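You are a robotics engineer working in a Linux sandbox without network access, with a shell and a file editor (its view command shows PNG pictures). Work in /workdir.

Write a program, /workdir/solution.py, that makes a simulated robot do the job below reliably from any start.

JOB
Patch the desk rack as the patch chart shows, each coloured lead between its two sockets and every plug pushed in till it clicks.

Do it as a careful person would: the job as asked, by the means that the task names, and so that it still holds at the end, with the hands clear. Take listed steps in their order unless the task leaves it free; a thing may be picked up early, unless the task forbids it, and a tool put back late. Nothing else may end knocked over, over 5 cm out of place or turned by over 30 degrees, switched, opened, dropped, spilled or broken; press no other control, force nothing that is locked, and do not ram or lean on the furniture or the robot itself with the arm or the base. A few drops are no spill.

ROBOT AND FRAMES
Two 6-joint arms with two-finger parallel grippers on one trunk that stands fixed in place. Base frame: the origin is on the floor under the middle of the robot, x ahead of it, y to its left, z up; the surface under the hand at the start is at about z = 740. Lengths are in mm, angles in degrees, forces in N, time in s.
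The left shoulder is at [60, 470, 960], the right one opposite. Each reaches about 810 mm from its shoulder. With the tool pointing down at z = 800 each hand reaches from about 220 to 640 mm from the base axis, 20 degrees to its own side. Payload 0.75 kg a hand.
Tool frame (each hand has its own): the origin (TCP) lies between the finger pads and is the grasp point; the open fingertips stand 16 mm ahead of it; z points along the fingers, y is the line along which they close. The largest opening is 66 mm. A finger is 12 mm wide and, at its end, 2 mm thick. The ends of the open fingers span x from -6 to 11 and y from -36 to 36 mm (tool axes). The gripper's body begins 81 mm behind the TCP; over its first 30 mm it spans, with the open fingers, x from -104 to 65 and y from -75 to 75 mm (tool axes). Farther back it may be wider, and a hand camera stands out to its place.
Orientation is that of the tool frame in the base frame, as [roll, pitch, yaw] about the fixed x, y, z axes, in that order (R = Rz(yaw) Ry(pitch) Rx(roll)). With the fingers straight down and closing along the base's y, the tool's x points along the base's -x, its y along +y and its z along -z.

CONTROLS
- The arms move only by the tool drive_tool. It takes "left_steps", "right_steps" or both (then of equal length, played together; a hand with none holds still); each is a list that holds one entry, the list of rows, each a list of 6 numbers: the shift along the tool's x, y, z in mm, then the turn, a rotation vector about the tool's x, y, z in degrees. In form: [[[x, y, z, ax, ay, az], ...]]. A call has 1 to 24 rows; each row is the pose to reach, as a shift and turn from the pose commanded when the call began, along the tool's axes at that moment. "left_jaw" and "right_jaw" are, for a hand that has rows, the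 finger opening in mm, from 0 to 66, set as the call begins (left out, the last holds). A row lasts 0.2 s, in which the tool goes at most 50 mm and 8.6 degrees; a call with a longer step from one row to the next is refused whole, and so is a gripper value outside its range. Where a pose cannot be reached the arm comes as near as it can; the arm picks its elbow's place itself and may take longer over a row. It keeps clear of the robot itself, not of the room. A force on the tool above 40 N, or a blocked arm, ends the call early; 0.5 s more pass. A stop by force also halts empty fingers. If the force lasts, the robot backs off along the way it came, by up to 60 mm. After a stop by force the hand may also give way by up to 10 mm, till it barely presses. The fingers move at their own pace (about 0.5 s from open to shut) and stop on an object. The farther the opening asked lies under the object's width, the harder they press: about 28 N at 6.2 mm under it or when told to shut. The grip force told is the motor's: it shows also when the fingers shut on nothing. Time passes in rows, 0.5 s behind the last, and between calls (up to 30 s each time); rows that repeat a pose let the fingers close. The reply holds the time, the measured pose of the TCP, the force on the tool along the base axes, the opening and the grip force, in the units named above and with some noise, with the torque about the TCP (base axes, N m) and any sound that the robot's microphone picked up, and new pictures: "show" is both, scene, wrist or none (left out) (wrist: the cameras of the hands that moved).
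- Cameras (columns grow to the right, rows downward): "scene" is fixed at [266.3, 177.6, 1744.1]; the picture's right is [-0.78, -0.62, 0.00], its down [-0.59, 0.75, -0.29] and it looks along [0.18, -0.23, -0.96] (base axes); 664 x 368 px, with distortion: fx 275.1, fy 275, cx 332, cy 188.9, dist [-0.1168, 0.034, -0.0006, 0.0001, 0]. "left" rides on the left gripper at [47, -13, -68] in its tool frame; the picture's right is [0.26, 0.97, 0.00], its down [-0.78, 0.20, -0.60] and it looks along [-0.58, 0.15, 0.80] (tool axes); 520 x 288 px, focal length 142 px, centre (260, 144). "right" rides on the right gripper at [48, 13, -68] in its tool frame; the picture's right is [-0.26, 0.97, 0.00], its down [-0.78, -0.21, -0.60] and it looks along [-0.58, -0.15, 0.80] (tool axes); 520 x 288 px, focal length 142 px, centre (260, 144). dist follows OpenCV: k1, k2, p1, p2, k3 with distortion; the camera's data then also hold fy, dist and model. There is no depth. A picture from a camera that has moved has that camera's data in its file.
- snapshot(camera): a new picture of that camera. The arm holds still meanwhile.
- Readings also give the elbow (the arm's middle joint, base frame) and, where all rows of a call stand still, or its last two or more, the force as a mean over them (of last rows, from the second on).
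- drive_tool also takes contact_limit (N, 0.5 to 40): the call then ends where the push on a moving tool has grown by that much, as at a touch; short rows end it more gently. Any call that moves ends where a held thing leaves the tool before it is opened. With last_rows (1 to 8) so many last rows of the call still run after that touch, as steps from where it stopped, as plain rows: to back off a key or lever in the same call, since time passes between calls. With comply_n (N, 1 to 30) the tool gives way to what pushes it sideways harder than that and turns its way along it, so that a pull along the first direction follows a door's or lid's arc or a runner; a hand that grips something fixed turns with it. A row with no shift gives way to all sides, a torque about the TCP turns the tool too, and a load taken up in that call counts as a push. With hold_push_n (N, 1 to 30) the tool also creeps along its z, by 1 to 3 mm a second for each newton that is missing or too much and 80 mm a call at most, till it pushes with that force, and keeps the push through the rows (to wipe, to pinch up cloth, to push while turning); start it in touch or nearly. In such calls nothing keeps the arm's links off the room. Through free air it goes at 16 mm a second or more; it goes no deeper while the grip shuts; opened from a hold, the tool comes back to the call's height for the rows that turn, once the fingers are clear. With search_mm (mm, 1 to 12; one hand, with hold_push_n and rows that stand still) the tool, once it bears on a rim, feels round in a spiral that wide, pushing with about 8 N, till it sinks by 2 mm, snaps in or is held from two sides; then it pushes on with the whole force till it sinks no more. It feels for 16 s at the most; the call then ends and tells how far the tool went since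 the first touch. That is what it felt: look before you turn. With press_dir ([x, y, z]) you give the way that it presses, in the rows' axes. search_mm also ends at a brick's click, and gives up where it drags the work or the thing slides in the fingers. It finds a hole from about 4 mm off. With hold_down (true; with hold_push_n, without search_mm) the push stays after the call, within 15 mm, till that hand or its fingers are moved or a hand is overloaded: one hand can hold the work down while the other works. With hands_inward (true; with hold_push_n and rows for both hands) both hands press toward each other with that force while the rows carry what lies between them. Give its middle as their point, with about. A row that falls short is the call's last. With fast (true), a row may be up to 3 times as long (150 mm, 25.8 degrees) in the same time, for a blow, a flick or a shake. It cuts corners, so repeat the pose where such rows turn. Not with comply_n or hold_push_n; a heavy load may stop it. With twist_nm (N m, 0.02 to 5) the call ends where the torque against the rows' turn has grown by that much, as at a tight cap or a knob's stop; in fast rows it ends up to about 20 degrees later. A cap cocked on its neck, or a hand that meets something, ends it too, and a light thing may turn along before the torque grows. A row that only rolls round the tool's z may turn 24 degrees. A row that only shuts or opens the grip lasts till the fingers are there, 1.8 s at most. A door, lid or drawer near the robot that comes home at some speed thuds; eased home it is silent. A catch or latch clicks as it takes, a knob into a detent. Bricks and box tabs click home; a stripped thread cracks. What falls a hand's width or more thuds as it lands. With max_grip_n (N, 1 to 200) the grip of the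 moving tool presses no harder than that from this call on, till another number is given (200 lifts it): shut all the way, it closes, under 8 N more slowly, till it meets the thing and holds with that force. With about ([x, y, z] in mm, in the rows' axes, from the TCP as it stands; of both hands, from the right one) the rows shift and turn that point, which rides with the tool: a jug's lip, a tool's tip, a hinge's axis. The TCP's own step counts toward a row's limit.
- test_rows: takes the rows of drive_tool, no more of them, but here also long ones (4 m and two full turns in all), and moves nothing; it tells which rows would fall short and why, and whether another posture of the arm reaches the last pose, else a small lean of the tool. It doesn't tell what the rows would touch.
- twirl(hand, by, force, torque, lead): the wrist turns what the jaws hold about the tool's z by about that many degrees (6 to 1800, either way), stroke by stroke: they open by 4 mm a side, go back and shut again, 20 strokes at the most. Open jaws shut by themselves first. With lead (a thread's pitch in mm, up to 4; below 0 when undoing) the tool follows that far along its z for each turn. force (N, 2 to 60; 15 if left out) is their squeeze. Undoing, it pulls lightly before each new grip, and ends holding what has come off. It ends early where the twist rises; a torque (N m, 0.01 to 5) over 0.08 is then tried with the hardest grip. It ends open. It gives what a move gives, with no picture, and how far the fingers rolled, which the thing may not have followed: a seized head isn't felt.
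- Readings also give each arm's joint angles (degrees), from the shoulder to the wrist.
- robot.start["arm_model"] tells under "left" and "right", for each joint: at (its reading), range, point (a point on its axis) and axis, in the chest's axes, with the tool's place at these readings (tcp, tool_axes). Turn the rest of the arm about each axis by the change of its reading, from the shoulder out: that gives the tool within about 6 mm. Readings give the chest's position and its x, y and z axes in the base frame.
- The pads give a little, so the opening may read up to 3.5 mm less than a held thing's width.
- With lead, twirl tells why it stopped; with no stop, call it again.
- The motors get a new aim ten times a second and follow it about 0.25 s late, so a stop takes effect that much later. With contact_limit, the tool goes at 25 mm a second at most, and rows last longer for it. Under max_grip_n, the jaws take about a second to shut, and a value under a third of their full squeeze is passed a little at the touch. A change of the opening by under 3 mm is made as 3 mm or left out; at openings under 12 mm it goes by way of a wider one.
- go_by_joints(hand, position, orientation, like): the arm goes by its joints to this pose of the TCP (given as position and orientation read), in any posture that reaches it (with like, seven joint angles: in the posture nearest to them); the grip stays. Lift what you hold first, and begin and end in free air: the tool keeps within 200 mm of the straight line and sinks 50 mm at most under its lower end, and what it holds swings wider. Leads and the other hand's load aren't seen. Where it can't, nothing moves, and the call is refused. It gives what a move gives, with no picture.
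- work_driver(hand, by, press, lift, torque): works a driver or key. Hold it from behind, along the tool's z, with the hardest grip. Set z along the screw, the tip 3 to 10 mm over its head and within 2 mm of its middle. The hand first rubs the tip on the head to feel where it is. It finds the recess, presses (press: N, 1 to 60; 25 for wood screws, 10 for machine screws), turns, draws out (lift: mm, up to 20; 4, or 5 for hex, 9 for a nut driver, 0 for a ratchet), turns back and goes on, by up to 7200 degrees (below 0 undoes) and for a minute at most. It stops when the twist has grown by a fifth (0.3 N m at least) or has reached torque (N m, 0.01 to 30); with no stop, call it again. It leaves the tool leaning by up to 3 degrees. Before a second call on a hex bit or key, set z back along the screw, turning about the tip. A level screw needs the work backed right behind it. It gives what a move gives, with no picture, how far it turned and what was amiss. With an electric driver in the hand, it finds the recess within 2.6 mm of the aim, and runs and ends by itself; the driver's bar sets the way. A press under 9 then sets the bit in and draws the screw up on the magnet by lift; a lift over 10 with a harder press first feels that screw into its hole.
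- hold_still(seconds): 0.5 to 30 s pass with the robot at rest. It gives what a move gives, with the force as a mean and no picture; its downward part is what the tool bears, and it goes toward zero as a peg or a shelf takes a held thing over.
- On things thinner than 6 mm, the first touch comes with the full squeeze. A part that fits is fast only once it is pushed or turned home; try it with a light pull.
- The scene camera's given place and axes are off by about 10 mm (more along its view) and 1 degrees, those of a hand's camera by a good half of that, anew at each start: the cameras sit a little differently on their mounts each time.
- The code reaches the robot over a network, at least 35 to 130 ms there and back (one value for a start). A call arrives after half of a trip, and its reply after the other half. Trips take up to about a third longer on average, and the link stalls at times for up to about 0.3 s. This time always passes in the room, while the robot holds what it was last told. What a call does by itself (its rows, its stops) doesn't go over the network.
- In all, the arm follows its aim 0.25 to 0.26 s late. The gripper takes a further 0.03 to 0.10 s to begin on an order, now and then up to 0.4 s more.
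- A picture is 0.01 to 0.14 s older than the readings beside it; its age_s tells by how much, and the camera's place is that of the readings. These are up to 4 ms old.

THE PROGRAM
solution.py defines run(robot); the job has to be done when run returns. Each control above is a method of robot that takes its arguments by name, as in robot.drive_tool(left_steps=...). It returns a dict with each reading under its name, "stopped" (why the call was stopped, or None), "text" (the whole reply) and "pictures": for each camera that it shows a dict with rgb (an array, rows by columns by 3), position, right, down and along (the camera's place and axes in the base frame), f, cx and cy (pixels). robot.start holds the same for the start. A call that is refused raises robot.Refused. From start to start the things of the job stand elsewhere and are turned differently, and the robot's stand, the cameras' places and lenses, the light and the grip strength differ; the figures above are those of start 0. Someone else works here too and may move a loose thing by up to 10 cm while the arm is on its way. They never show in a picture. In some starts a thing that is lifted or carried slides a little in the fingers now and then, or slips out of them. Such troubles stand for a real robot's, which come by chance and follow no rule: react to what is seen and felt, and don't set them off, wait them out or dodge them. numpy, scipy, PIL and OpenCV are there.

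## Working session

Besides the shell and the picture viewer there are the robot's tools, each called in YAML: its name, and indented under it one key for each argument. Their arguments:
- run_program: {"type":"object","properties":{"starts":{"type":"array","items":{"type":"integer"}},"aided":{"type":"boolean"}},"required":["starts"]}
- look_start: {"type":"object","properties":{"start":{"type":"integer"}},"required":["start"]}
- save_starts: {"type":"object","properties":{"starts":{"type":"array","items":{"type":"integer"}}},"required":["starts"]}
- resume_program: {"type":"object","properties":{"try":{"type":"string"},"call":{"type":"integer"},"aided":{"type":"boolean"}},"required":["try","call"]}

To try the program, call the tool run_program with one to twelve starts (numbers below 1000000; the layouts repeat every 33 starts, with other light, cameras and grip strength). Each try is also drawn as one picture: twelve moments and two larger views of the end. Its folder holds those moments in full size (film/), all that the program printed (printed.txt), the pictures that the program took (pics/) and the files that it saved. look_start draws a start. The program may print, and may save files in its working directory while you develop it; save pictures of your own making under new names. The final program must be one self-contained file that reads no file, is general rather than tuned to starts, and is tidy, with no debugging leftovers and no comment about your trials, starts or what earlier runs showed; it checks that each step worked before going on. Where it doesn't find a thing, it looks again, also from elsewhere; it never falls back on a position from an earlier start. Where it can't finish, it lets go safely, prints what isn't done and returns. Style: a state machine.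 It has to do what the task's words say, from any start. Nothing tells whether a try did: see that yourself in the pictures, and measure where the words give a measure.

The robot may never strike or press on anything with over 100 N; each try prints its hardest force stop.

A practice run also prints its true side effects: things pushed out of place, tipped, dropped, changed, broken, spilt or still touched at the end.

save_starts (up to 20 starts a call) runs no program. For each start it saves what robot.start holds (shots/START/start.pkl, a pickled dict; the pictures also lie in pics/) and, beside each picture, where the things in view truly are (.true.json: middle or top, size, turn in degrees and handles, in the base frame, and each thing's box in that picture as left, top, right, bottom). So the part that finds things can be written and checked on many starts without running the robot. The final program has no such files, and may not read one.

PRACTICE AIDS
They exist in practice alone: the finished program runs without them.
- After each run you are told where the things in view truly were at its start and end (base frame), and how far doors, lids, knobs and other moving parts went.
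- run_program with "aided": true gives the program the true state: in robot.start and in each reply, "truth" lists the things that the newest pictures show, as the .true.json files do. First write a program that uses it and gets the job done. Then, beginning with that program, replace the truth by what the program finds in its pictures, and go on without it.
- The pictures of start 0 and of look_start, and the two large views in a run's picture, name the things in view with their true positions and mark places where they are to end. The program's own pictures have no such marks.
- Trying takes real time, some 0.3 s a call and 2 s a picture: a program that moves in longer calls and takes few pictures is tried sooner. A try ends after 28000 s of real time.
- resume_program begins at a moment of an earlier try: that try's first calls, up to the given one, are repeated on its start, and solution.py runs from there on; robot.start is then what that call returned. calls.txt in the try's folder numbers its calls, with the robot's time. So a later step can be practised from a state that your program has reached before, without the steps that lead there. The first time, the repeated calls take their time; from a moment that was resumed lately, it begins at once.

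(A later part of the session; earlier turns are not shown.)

run_program:
  starts: [7052,7053,7054,7055,7056,7058,7059,7060,7061]
  aided: false

```text
start 7052: the program ran to its end; ended at 833 s after 333 calls; force stops 0; side effects: none; picture: runs/039_start7052/film.png
truly, at the start (base frame, mm): red patch lead middle [316.0, 120.0, 744.0]; red patch plug middle [442.0, 131.0, 747.0], turned -97.0 degrees; red patch plug middle [436.0, 79.0, 747.0], turned -97.0 degrees; yellow patch lead middle [335.0, 252.0, 744.0]; yellow patch plug middle [459.0, 278.0, 747.0], turned -90.0 degrees; yellow patch plug middle [459.0, 226.0, 747.0], turned -90.0 degrees; blue patch lead middle [339.0, -219.0, 744.0]; blue patch plug middle [461.0, -184.0, 747.0], turned -86.0 degrees; blue patch plug middle [465.0, -236.0, 747.0], turned -86.0 degrees; white patch lead middle [318.0, -93.0, 744.0]; white patch plug middle [424.0, -24.0, 747.0], turned -69.0 degrees; white patch plug middle [443.0, -73.0, 747.0], turned -69.0 degrees; green patch lead middle [367.0, -387.0, 744.0]; green patch plug middle [491.0, -361.0, 747.0], turned -90.0 degrees; green patch plug middle [491.0, -413.0, 747.0], turned -90.0 degrees
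truly, at the end (base frame, mm): red patch lead middle [413.0, 214.0, 762.0]; red patch plug middle [537.0, 250.0, 774.0], turned -90.0 degrees; red patch plug middle [537.0, 184.0, 774.0], turned -90.0 degrees; yellow patch lead middle [424.0, 71.0, 762.0]; yellow patch plug middle [537.0, 41.0, 774.0], turned -91.0 degrees; yellow patch plug middle [537.0, 116.0, 774.0], turned -89.0 degrees; blue patch lead middle [425.0, -125.0, 763.0]; blue patch plug middle [537.0, -11.0, 774.0], turned -88.0 degrees; blue patch plug middle [537.0, -235.0, 774.0], turned -92.0 degrees; white patch lead middle [429.0, -179.0, 764.0]; white patch plug middle [537.0, -61.0, 774.0], turned -88.0 degrees; white patch plug middle [537.0, -304.0, 774.0], turned -91.0 degrees; green patch lead middle [439.0, -239.0, 766.0]; green patch plug middle [537.0, -369.0, 774.0], turned -91.0 degrees; green patch plug middle [537.0, -111.0, 774.0], turned -88.0 degrees
All leads are patched.

start 7053: the program ran to its end; ended at 1051 s after 390 calls; force stops 0; side effects: none; picture: runs/039_start7053/film.png
truly, at the start (base frame, mm): red patch lead middle [359.0, 245.0, 748.0]; red patch plug middle [487.0, 247.0, 747.0], turned -101.0 degrees; red patch plug middle [477.0, 196.0, 747.0], turned -101.0 degrees; yellow patch lead middle [250.0, 301.0, 742.0]; yellow patch plug middle [369.0, 341.0, 747.0], turned -83.0 degrees; yellow patch plug middle [376.0, 290.0, 747.0], turned -83.0 degrees; blue patch lead middle [339.0, -77.0, 744.0]; blue patch plug middle [462.0, -46.0, 747.0], turned -88.0 degrees; blue patch plug middle [464.0, -98.0, 747.0], turned -87.0 degrees; white patch lead middle [336.0, 86.0, 744.0]; white patch plug middle [458.0, 121.0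, 747.0], turned -86.0 degrees; white patch plug middle [461.0, 69.0, 747.0], turned -86.0 degrees; green patch lead middle [330.0, -312.0, 744.0]; green patch plug middle [428.0, -232.0, 747.0], turned -63.0 degrees; green patch plug middle [452.0, -278.0, 747.0], turned -63.0 degrees
truly, at the end (base frame, mm): red patch lead middle [412.0, 317.0, 767.0]; red patch plug middle [537.0, 350.0, 774.0], turned -90.0 degrees; red patch plug middle [537.0, 284.0, 774.0], turned -90.0 degrees; yellow patch lead middle [423.0, 180.0, 764.0]; yellow patch plug middle [537.0, 141.0, 774.0], turned -91.0 degrees; yellow patch plug middle [537.0, 215.0, 774.0], turned -89.0 degrees; blue patch lead middle [425.0, -24.0, 761.0]; blue patch plug middle [537.0, 89.0, 774.0], turned -88.0 degrees; blue patch plug middle [537.0, -135.0, 774.0], turned -91.0 degrees; white patch lead middle [429.0, -79.0, 763.0]; white patch plug middle [537.0, 39.0, 774.0], turned -88.0 degrees; white patch plug middle [537.0, -203.0, 774.0], turned -92.0 degrees; green patch lead middle [439.0, -139.0, 766.0]; green patch plug middle [537.0, -269.0, 774.0], turned -91.0 degrees; green patch plug middle [537.0, -11.0, 773.0], turned -88.0 degrees
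blue plug for socket 6: it isn't home
All leads are patched.

start 7054: the program ran to its end; ended at 1002 s after 370 calls; force stops 0; side effects: none; picture: runs/039_start7054/film.png
truly, at the start (base frame, mm): red patch lead middle [340.0, 244.0, 745.0]; red patch plug middle [466.0, 210.0, 748.0], turned -115.0 degrees; red patch plug middle [437.0, 170.0, 747.0], turned -114.0 degrees; yellow patch lead middle [341.0, 267.0, 745.0]; yellow patch plug middle [441.0, 345.0, 747.0], turned -64.0 degrees; yellow patch plug middle [462.0, 299.0, 747.0], turned -63.0 degrees; blue patch lead middle [355.0, -176.0, 748.0]; blue patch plug middle [468.0, -116.0, 748.0], turned -74.0 degrees; blue patch plug middle [482.0, -172.0, 747.0], turned -75.0 degrees; white patch lead middle [315.0, 68.0, 744.0]; white patch plug middle [438.0, 94.0, 747.0], turned -90.0 degrees; white patch plug middle [438.0, 42.0, 747.0], turned -90.0 degrees; green patch lead middle [376.0, -186.0, 744.0]; green patch plug middle [492.0, -237.0, 747.0], turned -126.0 degrees; green patch plug middle [462.0, -279.0, 747.0], turned -125.0 degrees
truly, at the end (base frame, mm): red patch lead middle [414.0, 317.0, 764.0]; red patch plug middle [537.0, 350.0, 774.0], turned -90.0 degrees; red patch plug middle [537.0, 284.0, 774.0], turned -90.0 degrees; yellow patch lead middle [414.0, 180.0, 762.0]; yellow patch plug middle [537.0, 216.0, 774.0], turned -90.0 degrees; yellow patch plug middle [537.0, 140.0, 774.0], turned -90.0 degrees; blue patch lead middle [426.0, -24.0, 765.0]; blue patch plug middle [537.0, 89.0, 774.0], turned -87.0 degrees; blue patch plug middle [537.0, -135.0, 774.0], turned -91.0 degrees; white patch lead middle [429.0, -80.0, 763.0];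 white patch plug middle [537.0, 39.0, 774.0], turned -88.0 degrees; white patch plug middle [537.0, -204.0, 774.0], turned -90.0 degrees; green patch lead middle [433.0, -139.0, 766.0]; green patch plug middle [537.0, -11.0, 774.0], turned -88.0 degrees; green patch plug middle [537.0, -269.0, 774.0], turned -92.0 degrees
All leads are patched.

start 7055: the program ran to its end; ended at 861 s after 345 calls; force stops 0; side effects: none; picture: runs/039_start7055/film.png
truly, at the start (base frame, mm): red patch lead middle [323.0, 84.0, 746.0]; red patch plug middle [444.0, 117.0, 747.0], turned -87.0 degrees; red patch plug middle [449.0, 73.0, 748.0], turned -84.0 degrees; yellow patch lead middle [318.0, 251.0, 744.0]; yellow patch plug middle [433.0, 304.0, 747.0], turned -77.0 degrees; yellow patch plug middle [445.0, 253.0, 747.0], turned -77.0 degrees; blue patch lead middle [321.0, -142.0, 746.0]; blue patch plug middle [447.0, -116.0, 747.0], turned -89.0 degrees; blue patch plug middle [443.0, -166.0, 747.0], turned -90.0 degrees; white patch lead middle [367.0, 8.0, 744.0]; white patch plug middle [491.0, 29.0, 747.0], turned -92.0 degrees; white patch plug middle [489.0, -23.0, 747.0], turned -92.0 degrees; green patch lead middle [344.0, -200.0, 744.0]; green patch plug middle [465.0, -237.0, 747.0], turned -119.0 degrees; green patch plug middle [440.0, -282.0, 747.0], turned -119.0 degrees
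truly, at the end (base frame, mm): red patch lead middle [414.0, 267.0, 761.0]; red patch plug middle [537.0, 300.0, 774.0], turned -90.0 degrees; red patch plug middle [537.0, 234.0, 774.0], turned -90.0 degrees; yellow patch lead middle [424.0, 123.0, 763.0]; yellow patch plug middle [537.0, 90.0, 774.0], turned -91.0 degrees; yellow patch plug middle [537.0, 166.0, 774.0], turned -89.0 degrees; blue patch lead middle [425.0, -74.0, 763.0]; blue patch plug middle [537.0, 39.0, 774.0], turned -88.0 degrees; blue patch plug middle [536.0, -185.0, 774.0], turned -92.0 degrees; white patch lead middle [429.0, -129.0, 763.0]; white patch plug middle [537.0, -11.0, 774.0], turned -89.0 degrees; white patch plug middle [537.0, -253.0, 774.0], turned -91.0 degrees; green patch lead middle [433.0, -190.0, 767.0]; green patch plug middle [537.0, -61.0, 774.0], turned -88.0 degrees; green patch plug middle [537.0, -319.0, 774.0], turned -92.0 degrees
All leads are patched.

start 7056: the program ran to its end; ended at 1026 s after 376 calls; force stops 0; side effects: none; picture: runs/039_start7056/film.png
truly, at the start (base frame, mm): red patch lead middle [330.0, 65.0, 744.0]; red patch plug middle [441.0, 124.0, 747.0], turned -74.0 degrees; red patch plug middle [456.0, 74.0, 747.0], turned -73.0 degrees; yellow patch lead middle [318.0, 259.0, 744.0]; yellow patch plug middle [427.0, 322.0, 747.0], turned -72.0 degrees; yellow patch plug middle [443.0, 273.0, 747.0], turned -72.0 degrees; blue patch lead middle [299.0, -111.0, 745.0]; blue patch plug middle [424.0, -103.0, 747.0], turned -98.0 degrees; blue patch plug middle [420.0, -152.0, 747.0], turned -98.0 degrees; white patch lead middle [318.0, -26.0, 747.0]; white patch plug middle [433.0, 21.0, 747.0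], turned -80.0 degrees; white patch plug middle [446.0, -28.0, 747.0], turned -79.0 degrees; green patch lead middle [357.0, -287.0, 744.0]; green patch plug middle [483.0, -296.0, 747.0], turned -106.0 degrees; green patch plug middle [469.0, -346.0, 747.0], turned -106.0 degrees
truly, at the end (base frame, mm): red patch lead middle [419.0, 242.0, 768.0]; red patch plug middle [537.0, 299.0, 774.0], turned -89.0 degrees; red patch plug middle [537.0, 234.0, 774.0], turned -89.0 degrees; yellow patch lead middle [425.0, 143.0, 763.0]; yellow patch plug middle [537.0, 91.0, 774.0], turned -91.0 degrees; yellow patch plug middle [537.0, 166.0, 774.0], turned -90.0 degrees; blue patch lead middle [425.0, -74.0, 762.0]; blue patch plug middle [537.0, 39.0, 774.0], turned -88.0 degrees; blue patch plug middle [537.0, -185.0, 774.0], turned -92.0 degrees; white patch lead middle [429.0, -129.0, 765.0]; white patch plug middle [537.0, -11.0, 774.0], turned -88.0 degrees; white patch plug middle [537.0, -253.0, 774.0], turned -92.0 degrees; green patch lead middle [433.0, -190.0, 767.0]; green patch plug middle [537.0, -61.0, 774.0], turned -88.0 degrees; green patch plug middle [537.0, -319.0, 774.0], turned -92.0 degrees
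All leads are patched.

start 7058: the program ran to its end; ended at 860 s after 353 calls; force stops 0; side effects: none; picture: runs/039_start7058/film.png
truly, at the start (base frame, mm): red patch lead middle [316.0, 67.0, 744.0]; red patch plug middle [434.0, 113.0, 747.0], turned -81.0 degrees; red patch plug middle [442.0, 62.0, 747.0], turned -80.0 degrees; yellow patch lead middle [352.0, 250.0, 744.0]; yellow patch plug middle [465.0, 306.0, 747.0], turned -76.0 degrees; yellow patch plug middle [478.0, 256.0, 747.0], turned -75.0 degrees; blue patch lead middle [304.0, -154.0, 744.0]; blue patch plug middle [427.0, -127.0, 747.0], turned -89.0 degrees; blue patch plug middle [428.0, -179.0, 747.0], turned -89.0 degrees; white patch lead middle [362.0, 28.0, 749.0]; white patch plug middle [489.0, 10.0, 747.0], turned -112.0 degrees; white patch plug middle [470.0, -38.0, 747.0], turned -112.0 degrees; green patch lead middle [346.0, -334.0, 744.0]; green patch plug middle [451.0, -263.0, 747.0], turned -68.0 degrees; green patch plug middle [471.0, -311.0, 747.0], turned -67.0 degrees
truly, at the end (base frame, mm): red patch lead middle [414.0, 267.0, 762.0]; red patch plug middle [537.0, 300.0, 774.0], turned -90.0 degrees; red patch plug middle [537.0, 234.0, 774.0], turned -90.0 degrees; yellow patch lead middle [424.0, 121.0, 763.0]; yellow patch plug middle [537.0, 91.0, 774.0], turned -91.0 degrees; yellow patch plug middle [537.0, 166.0, 774.0], turned -89.0 degrees; blue patch lead middle [425.0, -74.0, 764.0]; blue patch plug middle [537.0, 39.0, 774.0], turned -88.0 degrees; blue patch plug middle [537.0, -185.0, 774.0], turned -91.0 degrees; white patch lead middle [428.0, -131.0, 767.0]; white patch plug middle [537.0, -11.0, 774.0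], turned -89.0 degrees; white patch plug middle [537.0, -254.0, 774.0], turned -90.0 degrees; green patch lead middle [432.0, -190.0, 769.0]; green patch plug middle [537.0, -61.0, 774.0], turned -88.0 degrees; green patch plug middle [537.0, -319.0, 774.0], turned -92.0 degrees
All leads are patched.

start 7059: the program ran to its end; ended at 1021 s after 375 calls; force stops 0; side effects: none; picture: runs/039_start7059/film.png
truly, at the start (base frame, mm): red patch lead middle [293.0, 41.0, 745.0]; red patch plug middle [383.0, 131.0, 747.0], turned -57.0 degrees; red patch plug middle [409.0, 87.0, 747.0], turned -56.0 degrees; yellow patch lead middle [252.0, 230.0, 744.0]; yellow patch plug middle [376.0, 252.0, 747.0], turned -92.0 degrees; yellow patch plug middle [374.0, 200.0, 747.0], turned -92.0 degrees; blue patch lead middle [281.0, -147.0, 744.0]; blue patch plug middle [398.0, -99.0, 747.0], turned -80.0 degrees; blue patch plug middle [407.0, -150.0, 747.0], turned -79.0 degrees; white patch lead middle [319.0, -1.0, 745.0]; white patch plug middle [441.0, 32.0, 747.0], turned -86.0 degrees; white patch plug middle [444.0, -19.0, 747.0], turned -86.0 degrees; green patch lead middle [305.0, -331.0, 744.0]; green patch plug middle [413.0, -266.0, 747.0], turned -71.0 degrees; green patch plug middle [430.0, -315.0, 747.0], turned -71.0 degrees
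truly, at the end (base frame, mm): red patch lead middle [372.0, 267.0, 763.0]; red patch plug middle [487.0, 234.0, 774.0], turned -90.0 degrees; red patch plug middle [487.0, 300.0, 774.0], turned -90.0 degrees; yellow patch lead middle [373.0, 123.0, 763.0]; yellow patch plug middle [487.0, 91.0, 774.0], turned -91.0 degrees; yellow patch plug middle [486.0, 165.0, 774.0], turned -89.0 degrees; blue patch lead middle [375.0, -74.0, 763.0]; blue patch plug middle [487.0, 39.0, 774.0], turned -88.0 degrees; blue patch plug middle [487.0, -185.0, 774.0], turned -92.0 degrees; white patch lead middle [378.0, -129.0, 764.0]; white patch plug middle [486.0, -11.0, 774.0], turned -88.0 degrees; white patch plug middle [486.0, -253.0, 774.0], turned -92.0 degrees; green patch lead middle [383.0, -190.0, 769.0]; green patch plug middle [487.0, -61.0, 774.0], turned -88.0 degrees; green patch plug middle [487.0, -319.0, 774.0], turned -92.0 degrees
yellow plug for socket 4: lay_down ended early: stopped in row 10 (left hand): the held thing left the tool; the commanded pose is now the measured one
red plug for socket 3: lift ended early: stopped in row 8 (left hand): the held thing left the tool; the commanded pose is now the measured one
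All leads are patched.

start 7060: the program ran to its end; ended at 824 s after 336 calls; force stops 0; side effects: none; picture: runs/039_start7060/film.png
truly, at the start (base frame, mm): red patch lead middle [307.0, 147.0, 744.0]; red patch plug middle [434.0, 152.0, 747.0], turned -100.0 degrees; red patch plug middle [425.0, 101.0, 747.0], turned -100.0 degrees; yellow patch lead middle [363.0, 271.0, 744.0]; yellow patch plug middle [489.0, 282.0, 747.0], turned -97.0 degrees; yellow patch plug middle [483.0, 230.0, 747.0], turned -97.0 degrees; blue patch lead middle [329.0, -81.0, 744.0]; blue patch plug middle [449.0, -124.0, 747.0], turned -122.0 degrees; blue patch plug middle [419.0, -167.0, 747.0], turned -121.0 degrees; white patch lead middle [336.0, -54.0, 747.0]; white patch plug middle [452.0, -15.0, 747.0], turned -84.0 degrees; white patch plug middle [463.0, -56.0, 748.0], turned -81.0 degrees; green patch lead middle [338.0, -318.0, 744.0]; green patch plug middle [444.0, -249.0, 747.0], turned -69.0 degrees; green patch plug middle [463.0, -297.0, 747.0], turned -68.0 degrees
truly, at the end (base frame, mm): red patch lead middle [413.0, 267.0, 761.0]; red patch plug middle [536.0, 300.0, 774.0], turned -90.0 degrees; red patch plug middle [537.0, 234.0, 774.0], turned -90.0 degrees; yellow patch lead middle [424.0, 120.0, 762.0]; yellow patch plug middle [537.0, 90.0, 774.0], turned -91.0 degrees; yellow patch plug middle [536.0, 165.0, 774.0], turned -89.0 degrees; blue patch lead middle [425.0, -74.0, 764.0]; blue patch plug middle [537.0, 39.0, 774.0], turned -88.0 degrees; blue patch plug middle [537.0, -185.0, 774.0], turned -91.0 degrees; white patch lead middle [429.0, -129.0, 766.0]; white patch plug middle [537.0, -11.0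, 774.0], turned -88.0 degrees; white patch plug middle [537.0, -254.0, 774.0], turned -90.0 degrees; green patch lead middle [432.0, -189.0, 766.0]; green patch plug middle [537.0, -61.0, 774.0], turned -88.0 degrees; green patch plug middle [537.0, -319.0, 774.0], turned -92.0 degrees
blue plug for socket 6: the fingers don't get down round it
All leads are patched.

start 7061: the program ran to its end; ended at 929 s after 359 calls; force stops 0; side effects: none; picture: runs/039_start7061/film.png
truly, at the start (base frame, mm): red patch lead middle [342.0, 243.0, 744.0]; red patch plug middle [470.0, 217.0, 747.0], turned -111.0 degrees; red patch plug middle [444.0, 177.0, 747.0], turned -110.0 degrees; yellow patch lead middle [302.0, 251.0, 748.0]; yellow patch plug middle [416.0, 307.0, 747.0], turned -76.0 degrees; yellow patch plug middle [427.0, 259.0, 749.0], turned -73.0 degrees; blue patch lead middle [328.0, -180.0, 747.0]; blue patch plug middle [429.0, -104.0, 747.0], turned -65.0 degrees; blue patch plug middle [453.0, -152.0, 747.0], turned -67.0 degrees; white patch lead middle [377.0, 111.0, 744.0]; white patch plug middle [493.0, 61.0, 747.0], turned -125.0 degrees; white patch plug middle [463.0, 19.0, 747.0], turned -125.0 degrees; green patch lead middle [343.0, -245.0, 744.0]; green patch plug middle [465.0, -211.0, 747.0], turned -86.0 degrees; green patch plug middle [468.0, -263.0, 747.0], turned -86.0 degrees
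truly, at the end (base frame, mm): red patch lead middle [414.0, 316.0, 761.0]; red patch plug middle [537.0, 350.0, 774.0], turned -90.0 degrees; red patch plug middle [537.0, 284.0, 774.0], turned -90.0 degrees; yellow patch lead middle [424.0, 171.0, 763.0]; yellow patch plug middle [537.0, 140.0, 774.0], turned -90.0 degrees; yellow patch plug middle [537.0, 216.0, 774.0], turned -89.0 degrees; blue patch lead middle [426.0, -26.0, 758.0]; blue patch plug middle [537.0, 89.0, 774.0], turned -88.0 degrees; blue patch plug middle [537.0, -135.0, 774.0], turned -91.0 degrees; white patch lead middle [429.0, -81.0, 761.0]; white patch plug middle [537.0, 39.0, 774.0], turned -88.0 degrees; white patch plug middle [537.0, -204.0, 774.0], turned -91.0 degrees; green patch lead middle [433.0, -140.0, 767.0]; green patch plug middle [537.0, -11.0, 774.0], turned -88.0 degrees; green patch plug middle [537.0, -269.0, 774.0], turned -92.0 degrees
All leads are patched.
```

View /workdir/runs/039_start7059/film.png

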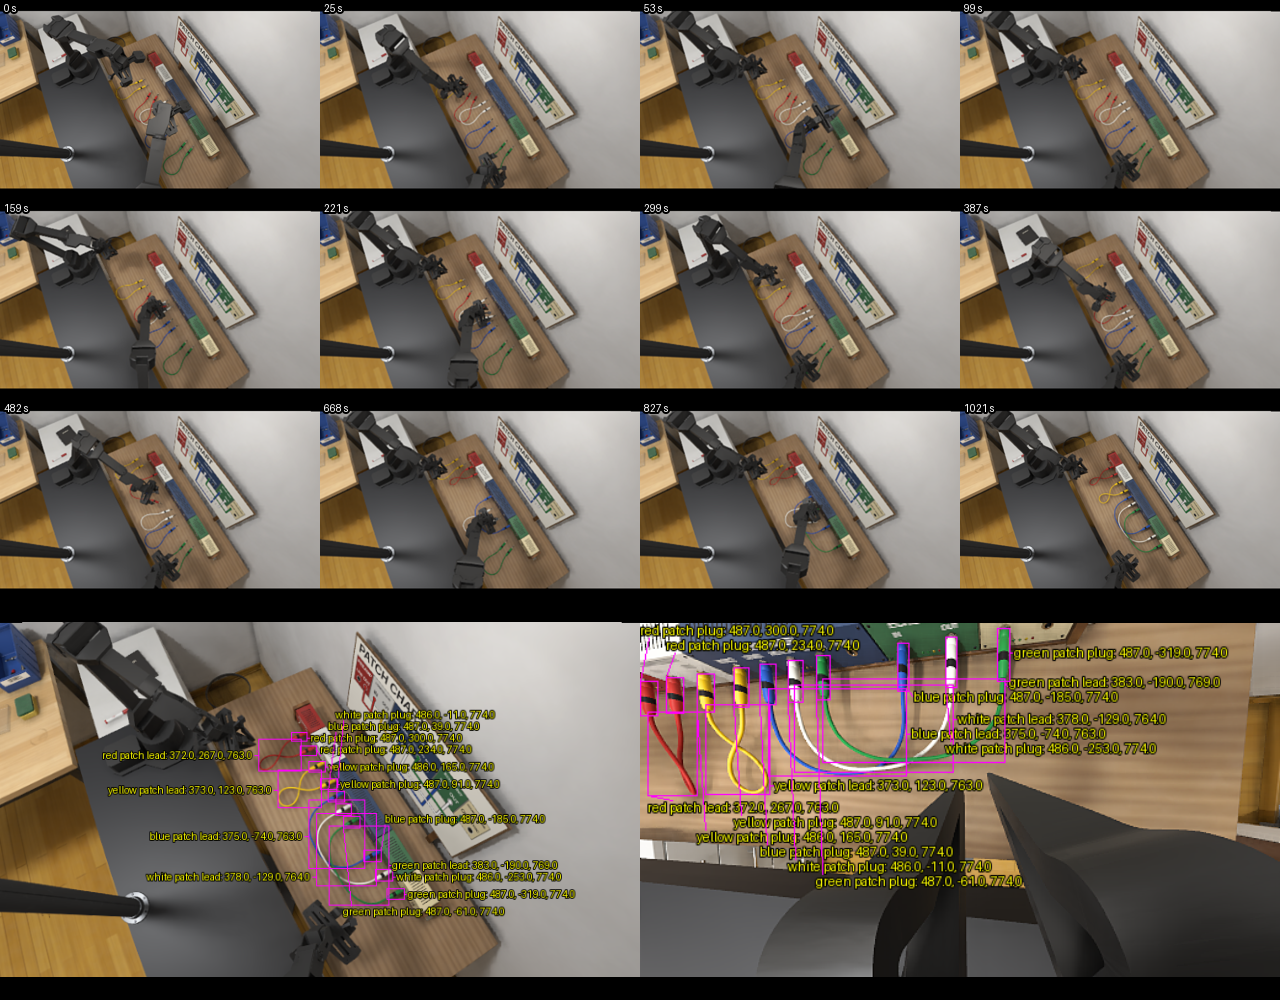

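```bash
cd /workdir && for d in runs/037_* runs/038_* runs/039_*; do echo "== $d"; cat $d/printed.txt | cut -c1-150; done; grep -n -i -E "truth|open\(|pickle|imwrite|start[0-9]|trial|debug" solution.py | head; cmp solution.py solution_037.py && echo same
```

```text
== runs/037_start6008
All leads are patched.
== runs/037_start6010
All leads are patched.
== runs/037_start6012
All leads are patched.
== runs/037_start6014
blue plug for socket 6: it isn't home
white plug for socket 11: carry ended early: stopped in row 9 (right hand): the held thing left the tool; the commanded pose is now the measured one
All leads are patched.
== runs/037_start6016
All leads are patched.
== runs/037_start6018
All leads are patched.
== runs/037_start6020
All leads are patched.
== runs/037_start6021
green plug for socket 12: lift ended early: stopped in row 8 (right hand): the held thing left the tool; the commanded pose is now the measured one
white plug for socket 11: lift ended early: stopped in row 7 (right hand): the held thing left the tool; the commanded pose is now the measured one
All leads are patched.
== runs/037_start6022
red plug for socket 3: the fingers shut to 4.6 mm
yellow plug for socket 4: the fingers shut to 0.0 mm on its cable
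yellow plug for socket 4: carry ended early: stopped in row 11 (left hand): the held thing left the tool; the commanded pose is now the measured one
blue plug for socket 6: it isn't in its socket
yellow plug for socket 4: the fingers don't get down round it
yellow plug for socket 4: the fingers don't get down round it
blue plug for socket 6: it isn't home
blue plug for socket 6: it isn't home
All leads are patched.
== runs/037_start6023
All leads are patched.
== runs/037_start6024
All leads are patched.
== runs/037_start6034
All leads are patched.
== runs/038_start7029
All leads are patched.
== runs/038_start7030
All leads are patched.
== runs/038_start7032
green plug for socket 8: lift ended early: stopped in row 9 (right hand): the held thing left the tool; the commanded pose is now the measured one
All leads are patched.
== runs/038_start7034
All leads are patched.
== runs/038_start7036
green plug for socket 8: carry ended early: stopped in row 5 (right hand): the held thing left the tool; the commanded pose is now the measured one
green plug for socket 8: it isn't home
All leads are patched.
== runs/038_start7038
All leads are patched.
== runs/038_start7040
All leads are patched.
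== runs/038_start7042
All leads are patched.
== runs/038_start7048
green plug for socket 8: it doesn't go in
All leads are patched.
== runs/038_start7049
All leads are patched.
== runs/038_start7050
All leads are patched.
== runs/038_start7051
yellow plug for socket 5: lift ended early: stopped in row 10 (left hand): the held thing left the tool; the commanded pose is now the measured one
All leads are patched.
== runs/039_start7052
All leads are patched.
== runs/039_start7053
blue plug for socket 6: it isn't home
All leads are patched.
== runs/039_start7054
All leads are patched.
== runs/039_start7055
All leads are patched.
== runs/039_start7056
All leads are patched.
== runs/039_start7058
All leads are patched.
== runs/039_start7059
yellow plug for socket 4: lay_down ended early: stopped in row 10 (left hand): the held thing left the tool; the commanded pose is now the measured on
red plug for socket 3: lift ended early: stopped in row 8 (left hand): the held thing left the tool; the commanded pose is now the measured one
All leads are patched.
== runs/039_start7060
blue plug for socket 6: the fingers don't get down round it
All leads are patched.
== runs/039_start7061
All leads are patched.
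same
```

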